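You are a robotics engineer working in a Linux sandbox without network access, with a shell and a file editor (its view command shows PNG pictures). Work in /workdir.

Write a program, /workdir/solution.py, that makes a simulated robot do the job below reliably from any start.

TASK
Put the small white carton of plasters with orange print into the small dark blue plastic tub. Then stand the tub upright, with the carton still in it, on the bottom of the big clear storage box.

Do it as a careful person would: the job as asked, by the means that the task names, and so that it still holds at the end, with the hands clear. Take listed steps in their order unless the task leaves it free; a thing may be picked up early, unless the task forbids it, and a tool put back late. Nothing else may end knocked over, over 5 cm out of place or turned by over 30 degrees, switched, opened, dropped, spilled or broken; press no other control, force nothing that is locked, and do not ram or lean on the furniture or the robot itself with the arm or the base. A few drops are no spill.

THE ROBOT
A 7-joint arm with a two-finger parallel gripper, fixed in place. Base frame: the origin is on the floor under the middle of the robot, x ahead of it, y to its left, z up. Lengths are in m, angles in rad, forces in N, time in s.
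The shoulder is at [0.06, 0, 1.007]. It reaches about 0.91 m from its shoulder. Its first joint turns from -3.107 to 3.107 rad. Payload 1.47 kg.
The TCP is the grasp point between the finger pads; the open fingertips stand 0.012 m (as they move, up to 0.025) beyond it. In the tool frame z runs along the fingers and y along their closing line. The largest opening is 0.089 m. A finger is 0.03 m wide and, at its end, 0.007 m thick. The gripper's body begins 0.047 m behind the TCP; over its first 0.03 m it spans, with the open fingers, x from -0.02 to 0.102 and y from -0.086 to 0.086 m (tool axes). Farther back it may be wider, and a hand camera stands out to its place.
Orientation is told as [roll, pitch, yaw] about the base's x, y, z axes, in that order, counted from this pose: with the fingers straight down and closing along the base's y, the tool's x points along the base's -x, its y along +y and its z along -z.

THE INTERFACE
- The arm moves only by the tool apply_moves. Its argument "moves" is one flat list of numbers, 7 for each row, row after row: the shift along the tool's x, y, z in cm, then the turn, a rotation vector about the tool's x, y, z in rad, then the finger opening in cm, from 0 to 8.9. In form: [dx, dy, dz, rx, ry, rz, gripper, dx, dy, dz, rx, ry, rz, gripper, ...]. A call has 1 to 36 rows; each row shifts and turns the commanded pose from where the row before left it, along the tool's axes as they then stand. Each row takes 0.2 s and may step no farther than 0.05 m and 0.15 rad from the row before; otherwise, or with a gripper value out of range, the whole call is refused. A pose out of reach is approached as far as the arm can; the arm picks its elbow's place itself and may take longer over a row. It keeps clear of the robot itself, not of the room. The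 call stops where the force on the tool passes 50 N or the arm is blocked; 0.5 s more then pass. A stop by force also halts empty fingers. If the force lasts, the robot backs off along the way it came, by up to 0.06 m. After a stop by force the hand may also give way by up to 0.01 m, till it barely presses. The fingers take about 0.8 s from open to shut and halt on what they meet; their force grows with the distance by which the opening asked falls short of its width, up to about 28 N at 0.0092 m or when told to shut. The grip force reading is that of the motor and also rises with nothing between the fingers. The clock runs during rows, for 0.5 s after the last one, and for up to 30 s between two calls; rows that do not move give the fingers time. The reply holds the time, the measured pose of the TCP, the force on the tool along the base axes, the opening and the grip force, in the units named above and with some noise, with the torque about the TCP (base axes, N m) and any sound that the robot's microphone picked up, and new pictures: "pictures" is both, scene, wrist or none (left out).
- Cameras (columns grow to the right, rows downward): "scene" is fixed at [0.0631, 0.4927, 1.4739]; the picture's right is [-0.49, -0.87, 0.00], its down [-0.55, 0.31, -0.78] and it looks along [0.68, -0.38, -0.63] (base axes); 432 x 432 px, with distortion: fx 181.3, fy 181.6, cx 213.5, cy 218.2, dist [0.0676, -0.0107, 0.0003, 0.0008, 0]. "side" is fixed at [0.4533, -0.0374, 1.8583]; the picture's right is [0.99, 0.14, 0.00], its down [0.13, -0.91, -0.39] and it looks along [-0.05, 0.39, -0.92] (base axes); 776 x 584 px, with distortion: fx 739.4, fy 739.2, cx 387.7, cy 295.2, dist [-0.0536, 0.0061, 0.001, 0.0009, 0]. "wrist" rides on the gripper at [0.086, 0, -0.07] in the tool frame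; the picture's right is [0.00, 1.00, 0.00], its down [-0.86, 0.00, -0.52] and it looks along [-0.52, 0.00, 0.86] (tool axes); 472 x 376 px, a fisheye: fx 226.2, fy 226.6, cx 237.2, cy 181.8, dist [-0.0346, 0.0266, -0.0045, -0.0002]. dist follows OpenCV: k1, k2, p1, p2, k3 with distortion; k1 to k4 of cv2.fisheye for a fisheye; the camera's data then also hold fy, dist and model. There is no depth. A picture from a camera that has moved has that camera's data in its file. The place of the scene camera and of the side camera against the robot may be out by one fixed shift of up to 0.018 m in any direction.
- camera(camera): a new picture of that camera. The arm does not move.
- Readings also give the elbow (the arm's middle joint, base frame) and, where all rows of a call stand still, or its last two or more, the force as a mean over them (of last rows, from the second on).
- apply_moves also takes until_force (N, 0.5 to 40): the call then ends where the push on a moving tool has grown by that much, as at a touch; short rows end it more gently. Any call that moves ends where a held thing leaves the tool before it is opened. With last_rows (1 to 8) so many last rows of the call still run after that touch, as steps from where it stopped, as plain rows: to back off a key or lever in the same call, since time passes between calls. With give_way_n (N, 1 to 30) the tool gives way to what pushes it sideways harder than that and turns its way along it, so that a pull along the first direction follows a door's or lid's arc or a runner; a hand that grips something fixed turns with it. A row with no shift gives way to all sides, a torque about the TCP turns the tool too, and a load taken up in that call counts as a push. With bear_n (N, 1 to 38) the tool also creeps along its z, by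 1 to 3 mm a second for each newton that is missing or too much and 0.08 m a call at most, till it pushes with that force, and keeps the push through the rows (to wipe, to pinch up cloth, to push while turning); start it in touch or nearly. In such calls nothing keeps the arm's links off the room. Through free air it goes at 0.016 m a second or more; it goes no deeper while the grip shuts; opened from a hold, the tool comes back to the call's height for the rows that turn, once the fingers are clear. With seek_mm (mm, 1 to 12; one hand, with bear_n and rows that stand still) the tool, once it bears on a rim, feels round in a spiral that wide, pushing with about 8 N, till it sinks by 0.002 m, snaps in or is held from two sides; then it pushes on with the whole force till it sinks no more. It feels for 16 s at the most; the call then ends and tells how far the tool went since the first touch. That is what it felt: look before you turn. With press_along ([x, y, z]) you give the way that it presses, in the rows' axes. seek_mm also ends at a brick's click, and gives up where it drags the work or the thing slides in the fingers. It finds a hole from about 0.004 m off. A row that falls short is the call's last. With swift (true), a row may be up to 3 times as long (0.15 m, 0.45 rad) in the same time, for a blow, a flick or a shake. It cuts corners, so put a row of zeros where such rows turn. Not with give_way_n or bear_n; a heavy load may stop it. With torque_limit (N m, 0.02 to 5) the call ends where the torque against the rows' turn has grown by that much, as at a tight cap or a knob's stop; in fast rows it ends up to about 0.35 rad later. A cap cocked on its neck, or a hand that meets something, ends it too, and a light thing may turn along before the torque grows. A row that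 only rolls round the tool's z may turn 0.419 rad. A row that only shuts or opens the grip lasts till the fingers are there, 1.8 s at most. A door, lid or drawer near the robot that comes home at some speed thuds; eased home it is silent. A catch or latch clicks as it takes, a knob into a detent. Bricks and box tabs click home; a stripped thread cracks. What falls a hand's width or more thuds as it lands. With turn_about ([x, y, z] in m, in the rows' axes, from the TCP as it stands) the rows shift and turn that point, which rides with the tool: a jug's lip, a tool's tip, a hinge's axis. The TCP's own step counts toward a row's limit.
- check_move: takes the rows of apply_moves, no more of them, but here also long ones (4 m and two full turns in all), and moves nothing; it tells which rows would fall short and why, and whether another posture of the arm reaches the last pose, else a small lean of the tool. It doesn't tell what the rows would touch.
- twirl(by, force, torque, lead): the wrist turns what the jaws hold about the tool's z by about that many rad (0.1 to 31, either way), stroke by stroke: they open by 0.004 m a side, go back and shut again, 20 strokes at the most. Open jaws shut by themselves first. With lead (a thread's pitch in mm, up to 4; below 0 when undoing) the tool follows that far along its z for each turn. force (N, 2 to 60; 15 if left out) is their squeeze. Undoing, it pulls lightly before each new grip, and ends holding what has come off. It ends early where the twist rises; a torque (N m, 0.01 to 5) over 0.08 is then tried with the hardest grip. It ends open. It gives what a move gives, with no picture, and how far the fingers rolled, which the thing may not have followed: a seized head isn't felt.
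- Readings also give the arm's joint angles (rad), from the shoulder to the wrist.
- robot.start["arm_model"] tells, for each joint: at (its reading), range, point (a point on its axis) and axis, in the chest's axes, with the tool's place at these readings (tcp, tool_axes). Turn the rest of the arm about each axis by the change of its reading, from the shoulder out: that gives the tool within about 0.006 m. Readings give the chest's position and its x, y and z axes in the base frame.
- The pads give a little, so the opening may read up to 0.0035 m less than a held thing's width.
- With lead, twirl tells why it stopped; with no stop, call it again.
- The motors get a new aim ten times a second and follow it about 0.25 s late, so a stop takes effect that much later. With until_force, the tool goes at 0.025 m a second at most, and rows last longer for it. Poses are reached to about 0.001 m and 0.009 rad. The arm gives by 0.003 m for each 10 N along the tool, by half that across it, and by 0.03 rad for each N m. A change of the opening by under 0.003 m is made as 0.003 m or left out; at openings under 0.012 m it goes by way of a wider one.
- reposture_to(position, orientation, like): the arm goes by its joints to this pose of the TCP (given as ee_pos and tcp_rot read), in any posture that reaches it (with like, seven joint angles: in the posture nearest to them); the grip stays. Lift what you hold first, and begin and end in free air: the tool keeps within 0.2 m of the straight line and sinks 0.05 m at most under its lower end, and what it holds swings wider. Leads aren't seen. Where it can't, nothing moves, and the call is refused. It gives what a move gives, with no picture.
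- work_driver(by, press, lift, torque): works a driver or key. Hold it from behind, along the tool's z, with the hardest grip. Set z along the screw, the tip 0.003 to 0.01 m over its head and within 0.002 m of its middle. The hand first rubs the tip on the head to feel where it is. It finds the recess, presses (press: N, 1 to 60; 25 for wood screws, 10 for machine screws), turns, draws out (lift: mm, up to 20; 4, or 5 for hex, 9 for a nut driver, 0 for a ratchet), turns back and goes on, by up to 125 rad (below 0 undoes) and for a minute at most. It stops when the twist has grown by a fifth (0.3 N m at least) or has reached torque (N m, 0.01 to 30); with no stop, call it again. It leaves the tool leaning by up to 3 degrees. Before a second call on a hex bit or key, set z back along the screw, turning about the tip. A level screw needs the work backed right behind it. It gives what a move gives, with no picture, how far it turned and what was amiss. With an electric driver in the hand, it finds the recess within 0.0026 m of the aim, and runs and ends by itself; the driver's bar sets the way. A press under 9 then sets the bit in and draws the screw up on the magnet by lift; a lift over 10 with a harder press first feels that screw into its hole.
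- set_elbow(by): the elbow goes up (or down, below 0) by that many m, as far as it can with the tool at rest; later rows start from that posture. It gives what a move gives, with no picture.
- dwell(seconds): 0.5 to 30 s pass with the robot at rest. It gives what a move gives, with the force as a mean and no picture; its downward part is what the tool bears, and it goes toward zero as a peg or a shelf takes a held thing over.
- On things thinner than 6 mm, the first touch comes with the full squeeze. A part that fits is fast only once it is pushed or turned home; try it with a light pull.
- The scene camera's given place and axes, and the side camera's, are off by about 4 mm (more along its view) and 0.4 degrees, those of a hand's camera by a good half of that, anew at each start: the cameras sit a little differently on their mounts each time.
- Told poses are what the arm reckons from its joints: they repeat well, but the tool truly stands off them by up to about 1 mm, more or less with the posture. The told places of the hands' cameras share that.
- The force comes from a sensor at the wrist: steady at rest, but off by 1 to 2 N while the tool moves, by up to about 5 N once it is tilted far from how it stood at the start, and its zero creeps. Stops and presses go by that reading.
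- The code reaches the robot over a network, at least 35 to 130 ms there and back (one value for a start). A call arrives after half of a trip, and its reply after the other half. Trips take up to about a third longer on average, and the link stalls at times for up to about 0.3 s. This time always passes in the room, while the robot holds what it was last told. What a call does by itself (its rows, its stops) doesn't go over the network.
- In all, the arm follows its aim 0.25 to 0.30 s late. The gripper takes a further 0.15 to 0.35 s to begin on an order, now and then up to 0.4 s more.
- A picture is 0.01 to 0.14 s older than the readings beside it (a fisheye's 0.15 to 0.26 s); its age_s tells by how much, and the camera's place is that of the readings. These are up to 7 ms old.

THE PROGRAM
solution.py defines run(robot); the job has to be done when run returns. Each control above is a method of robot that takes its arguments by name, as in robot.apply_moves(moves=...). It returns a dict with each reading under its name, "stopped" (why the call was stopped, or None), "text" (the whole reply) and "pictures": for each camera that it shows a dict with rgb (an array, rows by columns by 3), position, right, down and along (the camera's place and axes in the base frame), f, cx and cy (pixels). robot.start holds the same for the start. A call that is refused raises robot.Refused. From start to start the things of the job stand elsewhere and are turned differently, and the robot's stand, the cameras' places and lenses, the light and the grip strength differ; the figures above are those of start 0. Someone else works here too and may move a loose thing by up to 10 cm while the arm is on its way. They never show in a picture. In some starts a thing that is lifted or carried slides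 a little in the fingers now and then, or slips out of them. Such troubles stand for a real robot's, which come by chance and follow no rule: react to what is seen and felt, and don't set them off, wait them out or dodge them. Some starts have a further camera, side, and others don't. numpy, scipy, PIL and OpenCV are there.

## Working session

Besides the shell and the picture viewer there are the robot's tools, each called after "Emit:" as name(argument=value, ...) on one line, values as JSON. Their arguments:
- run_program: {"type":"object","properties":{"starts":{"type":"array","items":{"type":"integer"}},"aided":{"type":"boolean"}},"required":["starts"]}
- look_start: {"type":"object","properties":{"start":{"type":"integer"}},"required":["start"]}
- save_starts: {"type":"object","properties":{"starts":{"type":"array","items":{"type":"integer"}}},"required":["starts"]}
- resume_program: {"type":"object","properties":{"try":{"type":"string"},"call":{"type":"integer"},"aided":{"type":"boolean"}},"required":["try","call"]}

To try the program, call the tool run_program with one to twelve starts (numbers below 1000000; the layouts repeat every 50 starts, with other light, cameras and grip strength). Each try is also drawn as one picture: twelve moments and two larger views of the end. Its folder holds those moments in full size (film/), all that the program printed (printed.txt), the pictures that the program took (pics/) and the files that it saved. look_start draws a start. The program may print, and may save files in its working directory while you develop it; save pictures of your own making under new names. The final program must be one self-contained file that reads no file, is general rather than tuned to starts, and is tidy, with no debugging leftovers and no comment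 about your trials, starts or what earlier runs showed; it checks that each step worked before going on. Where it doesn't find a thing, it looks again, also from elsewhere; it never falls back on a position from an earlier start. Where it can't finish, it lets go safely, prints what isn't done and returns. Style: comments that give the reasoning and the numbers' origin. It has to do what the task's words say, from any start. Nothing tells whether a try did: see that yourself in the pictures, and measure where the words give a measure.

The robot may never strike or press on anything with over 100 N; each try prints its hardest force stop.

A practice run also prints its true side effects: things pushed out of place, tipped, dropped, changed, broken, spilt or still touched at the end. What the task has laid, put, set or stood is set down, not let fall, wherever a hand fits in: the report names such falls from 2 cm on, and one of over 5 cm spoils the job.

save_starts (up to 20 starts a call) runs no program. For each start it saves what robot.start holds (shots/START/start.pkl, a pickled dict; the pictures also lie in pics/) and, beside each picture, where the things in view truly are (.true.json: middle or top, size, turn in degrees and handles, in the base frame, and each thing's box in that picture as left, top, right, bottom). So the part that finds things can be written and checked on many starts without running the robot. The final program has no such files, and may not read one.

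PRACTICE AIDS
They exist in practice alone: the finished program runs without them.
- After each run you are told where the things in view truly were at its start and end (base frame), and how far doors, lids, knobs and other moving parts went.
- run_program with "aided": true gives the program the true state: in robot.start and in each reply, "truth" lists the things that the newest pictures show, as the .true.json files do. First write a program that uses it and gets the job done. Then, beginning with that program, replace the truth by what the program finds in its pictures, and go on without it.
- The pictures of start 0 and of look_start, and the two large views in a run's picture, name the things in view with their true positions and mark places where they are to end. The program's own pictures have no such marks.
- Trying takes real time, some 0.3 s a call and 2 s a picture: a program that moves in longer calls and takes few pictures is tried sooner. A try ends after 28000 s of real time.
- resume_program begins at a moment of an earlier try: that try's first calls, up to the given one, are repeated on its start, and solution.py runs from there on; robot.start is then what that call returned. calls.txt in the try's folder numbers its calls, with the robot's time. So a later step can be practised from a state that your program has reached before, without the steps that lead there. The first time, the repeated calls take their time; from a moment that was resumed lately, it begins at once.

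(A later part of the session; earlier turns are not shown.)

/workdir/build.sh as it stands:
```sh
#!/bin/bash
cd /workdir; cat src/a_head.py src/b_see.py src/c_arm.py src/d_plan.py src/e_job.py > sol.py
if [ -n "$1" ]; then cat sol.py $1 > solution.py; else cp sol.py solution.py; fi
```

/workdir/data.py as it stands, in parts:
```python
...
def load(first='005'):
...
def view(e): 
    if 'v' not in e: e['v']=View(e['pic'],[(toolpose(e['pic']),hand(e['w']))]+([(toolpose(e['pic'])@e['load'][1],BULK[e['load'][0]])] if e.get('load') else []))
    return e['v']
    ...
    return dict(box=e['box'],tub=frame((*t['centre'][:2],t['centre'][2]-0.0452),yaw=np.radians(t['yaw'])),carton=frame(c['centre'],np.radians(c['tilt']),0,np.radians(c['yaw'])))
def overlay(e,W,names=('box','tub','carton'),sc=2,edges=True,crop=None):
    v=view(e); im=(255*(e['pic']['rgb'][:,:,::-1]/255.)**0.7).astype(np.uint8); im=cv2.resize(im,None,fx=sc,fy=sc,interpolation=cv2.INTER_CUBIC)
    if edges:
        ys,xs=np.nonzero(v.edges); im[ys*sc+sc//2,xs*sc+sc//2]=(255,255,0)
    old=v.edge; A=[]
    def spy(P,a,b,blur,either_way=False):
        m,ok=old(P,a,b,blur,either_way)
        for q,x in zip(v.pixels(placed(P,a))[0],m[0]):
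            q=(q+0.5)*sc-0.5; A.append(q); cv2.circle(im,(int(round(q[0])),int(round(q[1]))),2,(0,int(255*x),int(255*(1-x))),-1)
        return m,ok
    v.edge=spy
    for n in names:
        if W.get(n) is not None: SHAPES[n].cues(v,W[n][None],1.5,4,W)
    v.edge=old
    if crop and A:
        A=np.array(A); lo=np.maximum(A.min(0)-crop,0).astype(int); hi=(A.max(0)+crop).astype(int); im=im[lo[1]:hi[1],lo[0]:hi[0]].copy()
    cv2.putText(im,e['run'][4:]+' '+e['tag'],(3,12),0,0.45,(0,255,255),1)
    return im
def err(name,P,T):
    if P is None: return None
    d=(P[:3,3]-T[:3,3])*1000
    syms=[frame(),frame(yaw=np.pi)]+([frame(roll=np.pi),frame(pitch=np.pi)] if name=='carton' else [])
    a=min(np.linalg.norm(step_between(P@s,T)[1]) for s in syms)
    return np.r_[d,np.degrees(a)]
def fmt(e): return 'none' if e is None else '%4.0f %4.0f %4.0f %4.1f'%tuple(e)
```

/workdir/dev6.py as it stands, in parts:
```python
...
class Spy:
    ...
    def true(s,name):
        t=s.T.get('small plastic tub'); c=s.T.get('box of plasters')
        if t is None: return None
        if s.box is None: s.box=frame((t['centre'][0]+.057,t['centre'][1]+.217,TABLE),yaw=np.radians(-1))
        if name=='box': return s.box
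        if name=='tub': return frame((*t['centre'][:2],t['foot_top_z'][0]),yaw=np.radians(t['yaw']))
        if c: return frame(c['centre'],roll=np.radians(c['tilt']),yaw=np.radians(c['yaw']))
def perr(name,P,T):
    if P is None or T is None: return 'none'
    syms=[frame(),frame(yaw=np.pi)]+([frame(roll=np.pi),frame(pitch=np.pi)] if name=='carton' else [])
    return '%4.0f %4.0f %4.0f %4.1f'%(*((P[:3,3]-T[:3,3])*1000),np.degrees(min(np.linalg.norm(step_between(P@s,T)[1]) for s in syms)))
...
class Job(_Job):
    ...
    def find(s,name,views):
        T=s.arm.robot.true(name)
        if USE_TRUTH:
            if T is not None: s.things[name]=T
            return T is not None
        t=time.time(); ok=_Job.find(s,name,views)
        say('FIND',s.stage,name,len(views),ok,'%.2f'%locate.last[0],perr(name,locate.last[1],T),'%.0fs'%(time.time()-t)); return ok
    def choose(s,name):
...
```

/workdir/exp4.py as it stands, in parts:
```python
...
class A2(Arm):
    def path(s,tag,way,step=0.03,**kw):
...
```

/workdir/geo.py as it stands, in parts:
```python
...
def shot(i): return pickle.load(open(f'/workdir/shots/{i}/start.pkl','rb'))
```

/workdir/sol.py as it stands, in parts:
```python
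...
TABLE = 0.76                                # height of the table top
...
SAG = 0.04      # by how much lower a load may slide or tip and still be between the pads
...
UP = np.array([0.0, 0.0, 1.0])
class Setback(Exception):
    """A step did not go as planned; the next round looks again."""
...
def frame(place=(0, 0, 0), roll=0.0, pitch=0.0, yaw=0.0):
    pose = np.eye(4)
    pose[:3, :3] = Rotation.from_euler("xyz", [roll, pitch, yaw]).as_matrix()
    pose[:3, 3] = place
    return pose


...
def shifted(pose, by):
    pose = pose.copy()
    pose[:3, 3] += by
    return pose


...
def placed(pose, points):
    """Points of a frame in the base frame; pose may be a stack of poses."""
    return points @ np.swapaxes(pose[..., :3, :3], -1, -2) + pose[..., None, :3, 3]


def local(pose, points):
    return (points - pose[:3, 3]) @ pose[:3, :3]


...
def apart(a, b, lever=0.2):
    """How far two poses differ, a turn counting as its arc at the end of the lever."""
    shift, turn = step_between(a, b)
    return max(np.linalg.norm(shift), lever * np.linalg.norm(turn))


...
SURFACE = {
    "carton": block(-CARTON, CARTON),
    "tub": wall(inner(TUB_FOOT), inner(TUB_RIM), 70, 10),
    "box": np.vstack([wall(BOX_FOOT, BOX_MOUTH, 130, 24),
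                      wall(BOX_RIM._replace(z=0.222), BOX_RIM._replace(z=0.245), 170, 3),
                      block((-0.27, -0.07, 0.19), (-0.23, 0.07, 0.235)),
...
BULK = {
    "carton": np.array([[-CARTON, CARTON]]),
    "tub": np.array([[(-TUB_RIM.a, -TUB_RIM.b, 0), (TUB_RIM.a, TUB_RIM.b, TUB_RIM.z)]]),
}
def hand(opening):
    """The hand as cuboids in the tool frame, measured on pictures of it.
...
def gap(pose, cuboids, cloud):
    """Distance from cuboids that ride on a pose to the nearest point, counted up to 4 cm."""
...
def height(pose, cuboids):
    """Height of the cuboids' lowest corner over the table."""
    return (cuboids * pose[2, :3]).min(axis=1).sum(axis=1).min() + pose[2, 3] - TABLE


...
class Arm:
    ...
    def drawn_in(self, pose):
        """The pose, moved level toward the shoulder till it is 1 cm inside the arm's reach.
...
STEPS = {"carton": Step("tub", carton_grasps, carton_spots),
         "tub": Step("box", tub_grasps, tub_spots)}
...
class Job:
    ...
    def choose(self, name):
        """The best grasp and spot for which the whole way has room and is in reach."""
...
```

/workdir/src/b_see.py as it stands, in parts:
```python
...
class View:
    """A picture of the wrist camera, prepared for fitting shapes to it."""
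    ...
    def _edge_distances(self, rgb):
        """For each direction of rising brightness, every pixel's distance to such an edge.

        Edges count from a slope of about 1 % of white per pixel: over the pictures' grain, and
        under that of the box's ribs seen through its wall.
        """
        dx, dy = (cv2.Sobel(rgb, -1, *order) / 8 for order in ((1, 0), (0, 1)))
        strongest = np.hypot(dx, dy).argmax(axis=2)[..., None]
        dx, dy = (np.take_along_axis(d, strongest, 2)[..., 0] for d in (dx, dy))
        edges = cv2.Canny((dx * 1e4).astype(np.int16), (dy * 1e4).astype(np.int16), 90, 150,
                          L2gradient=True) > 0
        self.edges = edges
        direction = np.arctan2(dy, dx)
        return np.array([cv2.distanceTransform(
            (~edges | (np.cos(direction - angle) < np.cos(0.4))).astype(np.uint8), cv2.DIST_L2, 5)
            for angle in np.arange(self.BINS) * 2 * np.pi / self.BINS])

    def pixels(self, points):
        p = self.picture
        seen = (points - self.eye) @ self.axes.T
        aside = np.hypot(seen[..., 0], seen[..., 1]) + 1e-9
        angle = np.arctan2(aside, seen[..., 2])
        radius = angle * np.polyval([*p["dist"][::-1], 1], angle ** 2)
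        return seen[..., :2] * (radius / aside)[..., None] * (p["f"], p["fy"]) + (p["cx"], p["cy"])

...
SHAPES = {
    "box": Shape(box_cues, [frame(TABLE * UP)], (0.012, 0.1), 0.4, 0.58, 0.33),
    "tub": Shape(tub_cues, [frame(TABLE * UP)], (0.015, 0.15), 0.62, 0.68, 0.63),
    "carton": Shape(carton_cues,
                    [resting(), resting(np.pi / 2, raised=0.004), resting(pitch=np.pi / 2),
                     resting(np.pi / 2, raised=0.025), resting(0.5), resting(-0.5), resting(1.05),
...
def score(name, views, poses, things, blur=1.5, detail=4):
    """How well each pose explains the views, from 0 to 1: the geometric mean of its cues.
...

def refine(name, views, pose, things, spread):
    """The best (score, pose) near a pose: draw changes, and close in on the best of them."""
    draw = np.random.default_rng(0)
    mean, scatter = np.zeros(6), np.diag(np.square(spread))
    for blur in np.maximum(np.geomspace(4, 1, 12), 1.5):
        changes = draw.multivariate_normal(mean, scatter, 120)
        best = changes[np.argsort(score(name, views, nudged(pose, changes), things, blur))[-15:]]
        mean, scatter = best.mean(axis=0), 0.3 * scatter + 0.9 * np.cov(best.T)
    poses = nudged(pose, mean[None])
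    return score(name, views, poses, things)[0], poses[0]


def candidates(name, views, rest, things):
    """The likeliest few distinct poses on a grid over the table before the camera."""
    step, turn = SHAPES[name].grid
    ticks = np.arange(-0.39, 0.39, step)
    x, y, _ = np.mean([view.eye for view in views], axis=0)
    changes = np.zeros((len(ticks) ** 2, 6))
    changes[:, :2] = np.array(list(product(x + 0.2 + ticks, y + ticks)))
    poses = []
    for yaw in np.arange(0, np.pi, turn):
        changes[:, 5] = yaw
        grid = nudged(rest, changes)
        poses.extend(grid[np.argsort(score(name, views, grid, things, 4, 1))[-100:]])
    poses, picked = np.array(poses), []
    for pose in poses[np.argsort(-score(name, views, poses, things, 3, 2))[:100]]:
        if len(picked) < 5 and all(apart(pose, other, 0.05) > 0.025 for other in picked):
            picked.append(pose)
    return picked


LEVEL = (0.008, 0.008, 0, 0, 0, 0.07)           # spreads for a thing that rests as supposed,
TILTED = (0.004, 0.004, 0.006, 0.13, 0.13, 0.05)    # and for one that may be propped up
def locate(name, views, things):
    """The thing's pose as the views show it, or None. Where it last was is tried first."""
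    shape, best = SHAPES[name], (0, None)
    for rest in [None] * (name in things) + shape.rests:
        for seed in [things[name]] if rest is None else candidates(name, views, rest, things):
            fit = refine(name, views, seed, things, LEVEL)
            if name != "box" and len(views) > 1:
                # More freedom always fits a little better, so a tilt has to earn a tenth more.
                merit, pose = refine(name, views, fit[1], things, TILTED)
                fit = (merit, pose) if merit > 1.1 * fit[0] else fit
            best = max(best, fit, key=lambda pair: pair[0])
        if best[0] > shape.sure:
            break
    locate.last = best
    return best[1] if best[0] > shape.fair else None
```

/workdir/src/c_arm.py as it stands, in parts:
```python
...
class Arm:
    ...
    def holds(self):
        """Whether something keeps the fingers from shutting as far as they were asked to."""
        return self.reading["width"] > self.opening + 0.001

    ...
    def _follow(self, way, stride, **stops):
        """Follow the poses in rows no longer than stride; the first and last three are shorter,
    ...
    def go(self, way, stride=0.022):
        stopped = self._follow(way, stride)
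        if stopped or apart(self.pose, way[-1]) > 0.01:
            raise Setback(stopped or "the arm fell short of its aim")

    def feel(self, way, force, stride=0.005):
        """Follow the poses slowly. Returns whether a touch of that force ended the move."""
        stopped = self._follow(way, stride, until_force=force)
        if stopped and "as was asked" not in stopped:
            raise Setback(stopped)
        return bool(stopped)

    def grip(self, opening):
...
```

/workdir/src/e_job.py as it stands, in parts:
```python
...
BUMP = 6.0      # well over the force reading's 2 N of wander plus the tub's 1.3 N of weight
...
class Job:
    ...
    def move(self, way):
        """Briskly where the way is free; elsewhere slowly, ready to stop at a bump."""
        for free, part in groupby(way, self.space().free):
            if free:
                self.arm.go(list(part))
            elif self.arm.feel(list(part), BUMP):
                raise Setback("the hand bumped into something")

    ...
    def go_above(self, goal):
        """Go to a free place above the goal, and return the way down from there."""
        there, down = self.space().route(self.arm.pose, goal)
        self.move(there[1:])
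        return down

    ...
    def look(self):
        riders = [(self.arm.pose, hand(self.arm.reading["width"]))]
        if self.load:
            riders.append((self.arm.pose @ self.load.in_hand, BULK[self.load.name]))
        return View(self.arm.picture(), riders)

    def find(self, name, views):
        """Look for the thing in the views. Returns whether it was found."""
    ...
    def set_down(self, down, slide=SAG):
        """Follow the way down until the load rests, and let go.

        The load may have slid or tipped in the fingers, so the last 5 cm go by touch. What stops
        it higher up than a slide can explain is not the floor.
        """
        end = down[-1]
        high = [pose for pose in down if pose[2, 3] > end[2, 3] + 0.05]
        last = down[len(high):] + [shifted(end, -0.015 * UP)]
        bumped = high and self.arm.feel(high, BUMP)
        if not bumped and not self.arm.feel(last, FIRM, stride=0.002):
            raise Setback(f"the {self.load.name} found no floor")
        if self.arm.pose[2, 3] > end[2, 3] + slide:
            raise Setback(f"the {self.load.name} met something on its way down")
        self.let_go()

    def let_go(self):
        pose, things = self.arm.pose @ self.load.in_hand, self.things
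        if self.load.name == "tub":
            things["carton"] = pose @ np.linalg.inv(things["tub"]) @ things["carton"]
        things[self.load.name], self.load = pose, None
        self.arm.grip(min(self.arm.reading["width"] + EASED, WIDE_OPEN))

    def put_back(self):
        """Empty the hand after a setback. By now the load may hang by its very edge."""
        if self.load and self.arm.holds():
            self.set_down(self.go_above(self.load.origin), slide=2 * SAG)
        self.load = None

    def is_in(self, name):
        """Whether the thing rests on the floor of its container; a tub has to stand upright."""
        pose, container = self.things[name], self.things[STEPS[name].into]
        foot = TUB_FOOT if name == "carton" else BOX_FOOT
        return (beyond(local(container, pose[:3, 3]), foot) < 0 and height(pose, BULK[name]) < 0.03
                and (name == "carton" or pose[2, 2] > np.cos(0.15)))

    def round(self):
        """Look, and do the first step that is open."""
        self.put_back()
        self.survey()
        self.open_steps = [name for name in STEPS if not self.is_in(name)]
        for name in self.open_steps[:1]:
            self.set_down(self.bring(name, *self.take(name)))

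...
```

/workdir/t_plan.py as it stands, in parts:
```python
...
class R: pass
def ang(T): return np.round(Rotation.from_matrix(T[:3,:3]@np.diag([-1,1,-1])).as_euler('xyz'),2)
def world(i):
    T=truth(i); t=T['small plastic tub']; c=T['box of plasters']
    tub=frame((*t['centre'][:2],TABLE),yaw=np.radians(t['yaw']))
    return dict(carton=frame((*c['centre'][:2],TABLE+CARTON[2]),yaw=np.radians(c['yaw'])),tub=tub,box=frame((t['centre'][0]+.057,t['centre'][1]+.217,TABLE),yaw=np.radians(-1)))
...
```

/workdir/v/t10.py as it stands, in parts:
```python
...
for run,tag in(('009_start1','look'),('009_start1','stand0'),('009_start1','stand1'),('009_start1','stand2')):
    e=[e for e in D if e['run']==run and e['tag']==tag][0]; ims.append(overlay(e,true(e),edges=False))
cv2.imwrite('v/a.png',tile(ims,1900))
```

```bash
cd /workdir
python3 - <<'EOF'
def sub(f,a,b):
    s=open(f).read(); assert s.count(a)==1,(f,a,s.count(a)); open(f,'w').write(s.replace(a,b))
sub('src/b_see.py','''    """The likeliest few distinct poses on a grid over the table before the camera."""
    step, turn = SHAPES[name].grid
    ticks = np.arange(-0.39, 0.39, step)
    x, y, _ = np.mean([view.eye for view in views], axis=0)
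    changes = np.zeros((len(ticks) ** 2, 6))
    changes[:, :2] = np.array(list(product(x + 0.2 + ticks, y + ticks)))
''','''    """The likeliest few distinct poses on a grid over the table before the camera.

    A thing seen before is sought within 0.2 m of its last place, twice as far as a nudge or a
    fall takes it. That keeps the masks and the packs' labels from passing for a lost carton.
    """
    step, turn = SHAPES[name].grid
    if name in things:
        middle, span = things[name][:2, 3], 0.2
    else:
        middle, span = np.mean([view.eye[:2] for view in views], axis=0) + (0.2, 0), 0.39
    ticks = np.arange(-span, span, step)
    changes = np.zeros((len(ticks) ** 2, 6))
    changes[:, :2] = middle + np.array(list(product(ticks, repeat=2)))
''')
sub('src/c_arm.py','''        stopped = self._follow(way, stride)
        if stopped or apart(self.pose, way[-1]) > 0.01:
            raise Setback(stopped or "the arm fell short of its aim")

    def feel(self, way, force, stride=0.005):
        """Follow the poses slowly. Returns whether a touch of that force ended the move."""
        stopped = self._follow(way, stride, until_force=force)
        if stopped and "as was asked" not in stopped:
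            raise Setback(stopped)
        return bool(stopped)
''','''        self._check(self._follow(way, stride), way[-1])

    def feel(self, way, force, stride=0.005):
        """Follow the poses slowly. Returns whether a touch of that force ended the move."""
        stopped = self._follow(way, stride, until_force=force)
        touched = bool(stopped) and "as was asked" in stopped
        if not touched:
            self._check(stopped, way[-1])
        return touched

    def _check(self, stopped, aim):
        if stopped or apart(self.pose, aim) > 0.01:
            raise Setback(stopped or "the arm fell short of its aim")
''')
sub('src/e_job.py','''            raise Setback(f"the {self.load.name} met something on its way down")
        self.let_go()

    def let_go(self):
        pose, things = self.arm.pose @ self.load.in_hand, self.things
        if self.load.name == "tub":
            things["carton"] = pose @ np.linalg.inv(things["tub"]) @ things["carton"]
        things[self.load.name], self.load = pose, None
''','''            raise Setback(f"the {self.load.name} met something on its way down")
        self.let_go(end)

    def let_go(self, level):
        """Open the fingers, and note the load as standing under the hand. However far it has
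        slid or fallen, it rests where it would with the hand as high as the pose level."""
        pose = shifted(self.arm.pose, (level - self.arm.pose)[2, 3] * UP) @ self.load.in_hand
        things = self.things
        if self.load.name == "tub":
            things["carton"] = pose @ np.linalg.inv(things["tub"]) @ things["carton"]
        things[self.load.name], self.load = pose, None
''')
sub('src/e_job.py','''            self.set_down(self.go_above(self.load.origin), slide=2 * SAG)
        self.load = None
''','''            self.set_down(self.go_above(self.load.origin), slide=2 * SAG)
        elif self.load:
            self.let_go(self.load.origin)
''')
sub('src/e_job.py','''        if self.load and self.arm.holds():
            self.arm.feel([shifted(self.arm.pose, (TABLE - self.arm.pose[2, 3]) * UP)], BUMP)
            self.let_go()
        self.load = None
''','''        if self.load:
            if self.arm.holds():
                self.arm.feel([shifted(self.arm.pose, (TABLE - self.arm.pose[2, 3]) * UP)], BUMP)
            self.let_go(self.load.origin)
''')
sub('src/e_job.py','height(pose, BULK[name]) < 0.03','height(pose, BULK[name]) < 0.05')
EOF
./build.sh; cat > v/t24.py <<'EOF'
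# replay the surveys after the first with the belief as it was; also with the carton blanked out
import sys,time; sys.path.insert(0,'/workdir')
from data import *
import glob
for run,tag in [a.split(':') for a in sys.argv[1:]]:
    P=[e for e in pickle.load(open(glob.glob('/workdir/runs/0*start'+run)[-1]+'/pics.pkl','rb')) if e['tag'][:2]==tag][:3]
    V=[View(e['pic'],[(e['hand'],hand(0.089))]) for e in P]; W=dict(P[0]['things']); c=P[-1]['truth']['box of plasters']; C=frame(c['centre'],np.radians(c['tilt']),0,np.radians(c['yaw'])); t=time.time()
    for n in('box','tub'): W[n]=locate(n,V,W)
    f=locate('carton',V,W); s='%s %s %.2f %s %.0fs'%(run,tag,locate.last[0],fmt(err('carton',f,C)),time.time()-t)
    for v in V:
        m=np.zeros(v.valid.shape,np.uint8); cv2.fillConvexPoly(m,cv2.convexHull(v.pixels(placed(C,SURFACE['carton']*1.15)).astype(np.int32)),1); v.valid=v.valid&(m==0)
    locate('carton',V,W); print(s,'| blanked %.2f'%locate.last[0],np.round(local(W['box'],locate.last[1][:3,3]),2),flush=True)
EOF
(python3 v/t24.py 463:s1 455:s1 405:s2 419:s3 318:s2 > v/o1.txt 2>&1 & python3 v/t24.py 467:s1 417:s2 424:s2 319:s3 313:s1 > v/o2.txt 2>&1; wait); cat v/o1.txt v/o2.txt
```

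```text
463 s1 0.88    0    1    4  0.2 14s | blanked 0.77 [0.41 0.42 0.02]
455 s1 0.81   -3   -0   -1 20.0 8s | blanked 0.75 [-0.13 -0.06  0.04]
405 s2 0.77    2   -1   -4  7.4 14s | blanked 0.75 [-0.13 -0.06  0.04]
419 s3 0.85    0   -5    3  2.2 15s | blanked 0.78 [0.09 0.1  0.01]
318 s2 0.85   -1   -2    3  2.5 2s | blanked 0.77 [ 0.08 -0.09 -0.01]
467 s1 0.78   -5   13   21 75.5 8s | blanked 0.73 [-0.27 -0.38  0.03]
417 s2 0.82    3   -3    5 19.8 14s | blanked 0.76 [0.05 0.36 0.02]
424 s2 0.80   -0    0   -2  5.5 13s | blanked 0.74 [-0.01  0.06  0.04]
319 s3 0.79   -7   -4   20  0.8 7s | blanked 0.77 [-0.06  0.09  0.03]
313 s1 0.79   -5   -1    8  0.9 2s | blanked 0.71 [ 0.2  -0.41  0.03]
```

```bash
cd /workdir; python3 - <<'EOF'
def sub(f,a,b):
    s=open(f).read(); assert s.count(a)==1,(f,a,s.count(a)); open(f,'w').write(s.replace(a,b))
sub('src/b_see.py','''    """The thing's pose as the views show it, or None. Where it last was is tried first."""''',
'''    """The thing's pose as the views show it, or None.

    Where it last was is tried first. If it has left that pose it may lie any way, and a wrong
    way can fit fairly well, so then all are tried.
    """''')
sub('src/b_see.py','if best[0] > shape.sure:','if best[0] > shape.sure and (rest is None or name not in things):')
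EOF
./build.sh; sed -i '/^    for v in V:/,$d' v/t24.py; echo "    print(s,flush=True)" >> v/t24.py
(python3 v/t24.py 463:s1 455:s1 405:s2 419:s2 > v/o1.txt 2>&1 & python3 v/t24.py 467:s1 417:s2 424:s2 > v/o2.txt 2>&1; wait); cat v/o1.txt v/o2.txt
```

```text
463 s1 0.89   -0    1    2  3.0 55s
455 s1 0.87   -4   -1   -4  5.6 64s
405 s2 0.81    0   -1    2  8.9 55s
419 s2 0.83   -1   -6    4 30.8 10s
467 s1 0.89   -6    0    6 12.4 53s
417 s2 0.82    3   -3    5 19.8 64s
424 s2 0.80   -0    0   -2  5.5 57s
```

```bash
cd /workdir; python3 - <<'EOF'
import pickle,glob
for run,tag in(('467','s1_2'),('455','s1_2'),('463','s1_2'),('405','s2_2'),('417','s2_2'),('419','s2_2')):
    e=[e for e in pickle.load(open(glob.glob('runs/0*start'+run)[-1]+'/pics.pkl','rb')) if e['tag']==tag][0]; print(run,e['truth']['box of plasters'],e['truth']['small plastic tub']['tilt'])
EOF
```

```text
467 {'name': 'box of plasters', 'centre': [0.351, 0.143, 0.776], 'size': [0.072, 0.026, 0.105], 'yaw': 164.0, 'tilt': 89, 'foot_top_z': [0.76, 0.793]} 0
455 {'name': 'box of plasters', 'centre': [0.309, 0.211, 0.778], 'size': [0.072, 0.026, 0.105], 'yaw': -179.0, 'tilt': 89, 'foot_top_z': [0.76, 0.795]} 0
463 {'name': 'box of plasters', 'centre': [0.249, 0.302, 0.773], 'size': [0.072, 0.026, 0.105], 'yaw': -4.0, 'tilt': 90, 'foot_top_z': [0.76, 0.786]} 0
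405 {'name': 'box of plasters', 'centre': [0.485, 0.228, 0.781], 'size': [0.072, 0.026, 0.105], 'yaw': -177.0, 'tilt': 96, 'foot_top_z': [0.763, 0.8]} 6
417 {'name': 'box of plasters', 'centre': [0.535, 0.19, 0.78], 'size': [0.072, 0.026, 0.105], 'yaw': 171.0, 'tilt': 94, 'foot_top_z': [0.763, 0.796]} 4
419 {'name': 'box of plasters', 'centre': [0.43, 0.235, 0.817], 'size': [0.072, 0.026, 0.105], 'yaw': -9.0, 'tilt': 15, 'foot_top_z': [0.763, 0.871]} 8
```

```bash
cd /workdir; python3 - <<'EOF'
def sub(f,a,b):
    s=open(f).read(); assert s.count(a)==1,(f,a,s.count(a)); open(f,'w').write(s.replace(a,b))
s=open('src/b_see.py').read(); i=s.index('LEVEL = (0.008')
s=s[:i]+'''def credit(fit):
    """More freedom always fits a little better, so a tilt has to earn a tenth more."""
    merit, pose = fit
    return merit if np.abs(pose[2, :3]).max() > np.cos(0.01) else merit / 1.1


def locate(name, views, things):
    """The thing's pose as the views show it, or None.

    Where it last was is tried first. If it has left that pose it may lie any way, and a wrong
    way can fit fairly well, so then all are tried.
    """
    shape, fits = SHAPES[name], []
    for rest in [None] * (name in things) + shape.rests:
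        for seed in [things[name]] if rest is None else candidates(name, views, rest, things):
            fits.append(refine(name, views, seed, things, LEVEL))
            if name != "box":
                fits.append(refine(name, views, fits[-1][1], things, TILTED))
        merit, pose = max(fits, key=credit)
        if merit > shape.sure and (rest is None or name not in things):
            break
    return pose if merit > shape.fair else None

'''
s=s.replace('''def refine(name, views, pose, things, spread):''','''# How far a fit reaches out, as shifts and turns: a good half of a grid step, and for a thing that
# may be propped up on the masks also in height and tilt.
LEVEL = (0.008, 0.008, 0, 0, 0, 0.07)
TILTED = (0.004, 0.004, 0.006, 0.13, 0.13, 0.05)


def refine(name, views, pose, things, spread):''').replace("        self.edges = edges\n","")
open('src/b_see.py','w').write(s)
sub('src/e_job.py','''    def let_go(self, level):
        """Open the fingers, and note the load as standing under the hand. However far it has
        slid or fallen, it rests where it would with the hand as high as the pose level."""
        pose = shifted(self.arm.pose, (level - self.arm.pose)[2, 3] * UP) @ self.load.in_hand
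''','''    def let_go(self, at_rest):
        """Open the fingers, and note the load as standing under the hand. It may have slid or
        fallen, so its height is taken from at_rest, a pose of the hand with the load standing."""
        pose = shifted(at_rest, (self.arm.pose - at_rest)[:3, 3] * (1, 1, 0)) @ self.load.in_hand
''')
sub('dev6.py',"""'%.2f'%locate.last[0],perr(name,locate.last[1],T)""","""'%.2f'%(score(name,views,s.things[name][None],s.things)[0] if ok else 0),perr(name,s.things.get(name) if ok else None,T)""")
sub('dev6.py',"""        if name=='box': return s.box\n""","""        b=s.T.get('storage box')\n        if name=='box': return frame((*b['centre'][:2],TABLE),yaw=np.radians(-1)) if b else s.box\n""")
sub('data.py','edges=True','edges=False')
sub('v/t24.py','locate.last[0]',"score('carton',V,f[None],W)[0]")
EOF
./build.sh; (python3 v/t24.py 463:s1 455:s1 405:s2 419:s2 > v/o1.txt 2>&1 & python3 v/t24.py 467:s1 417:s2 424:s2 319:s3 > v/o2.txt 2>&1; wait); cat v/o1.txt v/o2.txt
```

```text
463 s1 0.88    0    1    4  0.2 57s
455 s1 0.85   -4    0   -1  1.0 59s
405 s2 0.77    2   -1   -4  7.4 53s
419 s2 0.83   -1   -6    4 30.8 11s
467 s1 0.84   -6    2    1  1.4 55s
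417 s2 0.82    3   -3    5 19.8 58s
424 s2 0.80   -0    0   -2  5.5 57s
319 s3 0.87   -1    1    5  0.6 8s
```

```bash
cd /workdir; cp -r src bak/src_021; ./build.sh; cat > v/t25.py <<'EOF'
# planner on things moved by up to 10 cm
import sys,time; sys.path.insert(0,'/workdir')
from t_plan import *
rng=np.random.default_rng(int(sys.argv[1])); n=0
class A(Arm):
    def reaches(s,way): return all(apart(s.drawn_in(p),p)<0.012 for p in way[::3])
while n<20:
    i=int(rng.integers(30)); r=R(); r.start=shot(i); job=Job(r); job.arm=A(r); job.arm.reading=dict(r.start,ee_pos=[0.44,0.39,1.15],tcp_rot=[0,0.15,0]); W=world(i)
    who=('carton','tub')[n%2]; d=rng.uniform(0.03,0.1); a=rng.uniform(0,6.28); yaw=rng.uniform(-0.5,0.5)
    W[who]=shifted(W[who],(d*np.cos(a),d*np.sin(a),0))@frame(yaw=yaw*(0.4 if who=='tub' else 1))
    if min(gap(W[who],BULK[who],placed(W[o],SURFACE[o])) for o in W if o!=who)<0.005 or local(W['box'],W[who][:3,3])[0]<(-0.265 if who=='carton' else -0.19): continue
    n+=1; job.things=W; out='%d %s %s %.2f'%(i,who,np.round(local(W['box'],W[who][:3,3])[:2],3),yaw)
    for name in STEPS:
        try: g,spot=job.choose(name)
        except Setback as e: out+=' NO '+name; break
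        out+=' | %.3f %s'%(g.width,ang(W[name]@g.pose)); W[name]=W[STEPS[name].into]@spot
    print(out,flush=True)
EOF
(python3 v/t25.py 0 > v/o1.txt 2>&1 & python3 v/t25.py 1 > v/o2.txt 2>&1; wait); cat v/o1.txt v/o2.txt | tr -s ' ' | sort -k2,2
```

```text
0 carton [-0.227 -0.167] 0.17 | 0.026 [ 0. -0.52 0.12] | 0.003 [ 0.09 -0.25 -0.09]
12 carton [-0.238 -0.181] 0.36 | 0.026 [ 0. -0.52 -0.27] | 0.003 [ 0.09 -0.25 -0.09]
12 carton [-0.264 -0.173] 0.29 | 0.026 [-0. -0.26 -0.34] | 0.003 [ 0.09 -0.25 -0.09]
17 carton [-0.183 -0.302] 0.23 | 0.026 [ 0. -0.26 -0.02] | 0.003 [ 0.09 -0.25 -0.09]
17 carton [-0.193 -0.294] -0.49 | 0.026 [-0. -0.26 -0.73] | 0.003 [ 0.09 -0.25 -0.09]
17 carton [-0.22 -0.309] -0.35 | 0.026 [ 0. 0.26 -0.6 ] | 0.003 [ 0.09 -0.25 -0.09]
17 carton [-0.254 -0.275] -0.42 | 0.026 [ 0. 0.26 -0.66] | 0.003 [ 0.09 -0.25 -0.09]
2 carton [-0.184 -0.294] -0.35 | 0.072 [-0. -0.26 1.08] | 0.003 [ 0.09 -0.25 -0.09]
2 carton [-0.244 -0.315] 0.43 | 0.026 [0. 0.26 0.29] | 0.003 [ 0.09 -0.25 -0.09]
20 carton [-0.214 -0.241] 0.48 | 0.026 [ 0. -0.26 0.66] | 0.003 [ 0.09 -0.25 -0.09]
20 carton [-0.241 -0.257] 0.03 | 0.026 [-0. -0.26 0.2 ] | 0.003 [ 0.09 -0.25 -0.09]
21 carton [-0.218 -0.296] 0.46 | 0.026 [0. 0.26 0.36] | 0.003 [ 0.09 -0.25 -0.09]
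21 carton [-0.225 -0.25 ] -0.47 | 0.026 [-0. 0.26 -0.57] | 0.003 [ 0.09 -0.25 -0.09]
23 carton [-0.24 -0.186] 0.35 | 0.026 [-0. -0.52 0.35] | 0.003 [ 0.09 -0.25 -0.09]
23 carton [-0.255 -0.248] -0.04 | 0.026 [ 0. -0.26 -0.04] | 0.003 [ 0.09 -0.25 -0.09]
23 carton [-0.256 -0.33 ] 0.00 | 0.026 [0. 0.26 0. ] | 0.003 [ 0.09 -0.25 -0.09]
24 carton [-0.242 -0.167] 0.19 | 0.026 [ 0. -0.52 0.19] | 0.003 [ 0.09 -0.25 -0.09]
27 carton [-0.212 -0.265] -0.29 | 0.026 [ 0. 0.26 -0.29] | 0.003 [ 0.09 -0.25 -0.09]
27 carton [-0.216 -0.249] 0.01 | 0.026 [ 0. -0.26 0.01] | 0.003 [ 0.09 -0.25 -0.09]
29 carton [-0.243 -0.287] 0.02 | 0.026 [0. 0.26 0.02] | 0.003 [ 0.09 -0.25 -0.09]
11 tub [-0.003 -0.258] 0.43 | 0.026 [-0. -0.26 -0.16] | 0.003 [ 0.09 -0.25 0.08]
12 tub [-0.058 -0.256] 0.43 | 0.026 [-0. 0.52 -0.63] | 0.003 [ 0.09 -0.25 0.08]
15 tub [ 0.021 -0.244] -0.37 | 0.026 [0. 0. 0.07] | 0.003 [ 0.09 -0.25 -0.24]
16 tub [ 0.018 -0.236] -0.13 | 0.026 [-0. -0.26 -0.16] | 0.003 [ 0.09 -0.25 -0.14]
16 tub [-0.003 -0.249] -0.46 | 0.026 [-0. -0.26 -0.16] | 0.003 [ 0.09 -0.25 -0.28]
16 tub [-0.034 -0.293] -0.31 | 0.026 [-0. -0.26 -0.16] | 0.003 [ 0.09 -0.25 -0.22]
18 tub [-0.076 -0.263] -0.30 | 0.026 [ 0. -0.26 0.12] | 0.003 [ 0.09 -0.25 -0.21]
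2 tub [-0.038 -0.282] -0.20 | 0.026 [ 0. -0.26 -0.14] | 0.003 [ 0.09 -0.25 -0.17]
22 tub [-0.025 -0.25 ] 0.04 | 0.026 [ 0. -0.26 -0.14] | 0.003 [ 0.09 -0.25 -0.08]
26 tub [ 0.024 -0.257] -0.23 | 0.026 [ 0. -0.26 0. ] | 0.003 [ 0.09 -0.25 -0.19]
26 tub [-0.002 -0.256] -0.08 | 0.026 [ 0. -0.26 0. ] | 0.003 [ 0.09 -0.25 -0.12]
26 tub [-0.037 -0.248] -0.34 | 0.026 [ 0. -0.26 0. ] | 0.003 [ 0.09 -0.25 -0.23]
26 tub [-0.047 -0.303] 0.10 | 0.026 [ 0. -0.26 0. ] | 0.003 [ 0.09 -0.25 -0.05]
26 tub [-0.079 -0.297] -0.37 | 0.026 [ 0. -0.26 0. ] | 0.003 [ 0.09 -0.25 -0.24]
28 tub [-0.047 -0.317] -0.14 | 0.026 [ 0. -0.26 0. ] | 0.003 [ 0.09 -0.25 -0.15]
3 tub [-0.028 -0.256] -0.11 | 0.026 [ 0. -0.26 -0.16] | 0.003 [ 0.09 -0.25 -0.14]
4 tub [-0.04 -0.29] 0.11 | 0.026 [ 0. -0.26 0.52] | 0.003 [ 0.09 -0.25 -0.05]
6 tub [-0.027 -0.258] 0.01 | 0.026 [ 0. -0.26 0.07] | 0.003 [ 0.09 -0.25 -0.09]
6 tub [-0.042 -0.311] 0.42 | 0.026 [ 0. -0.26 0.07] | 0.003 [ 0.09 -0.25 0.07]
8 tub [ 0.021 -0.237] 0.43 | 0.026 [ 0. -0.26 -0.19] | 0.003 [ 0.09 -0.25 0.08]
```

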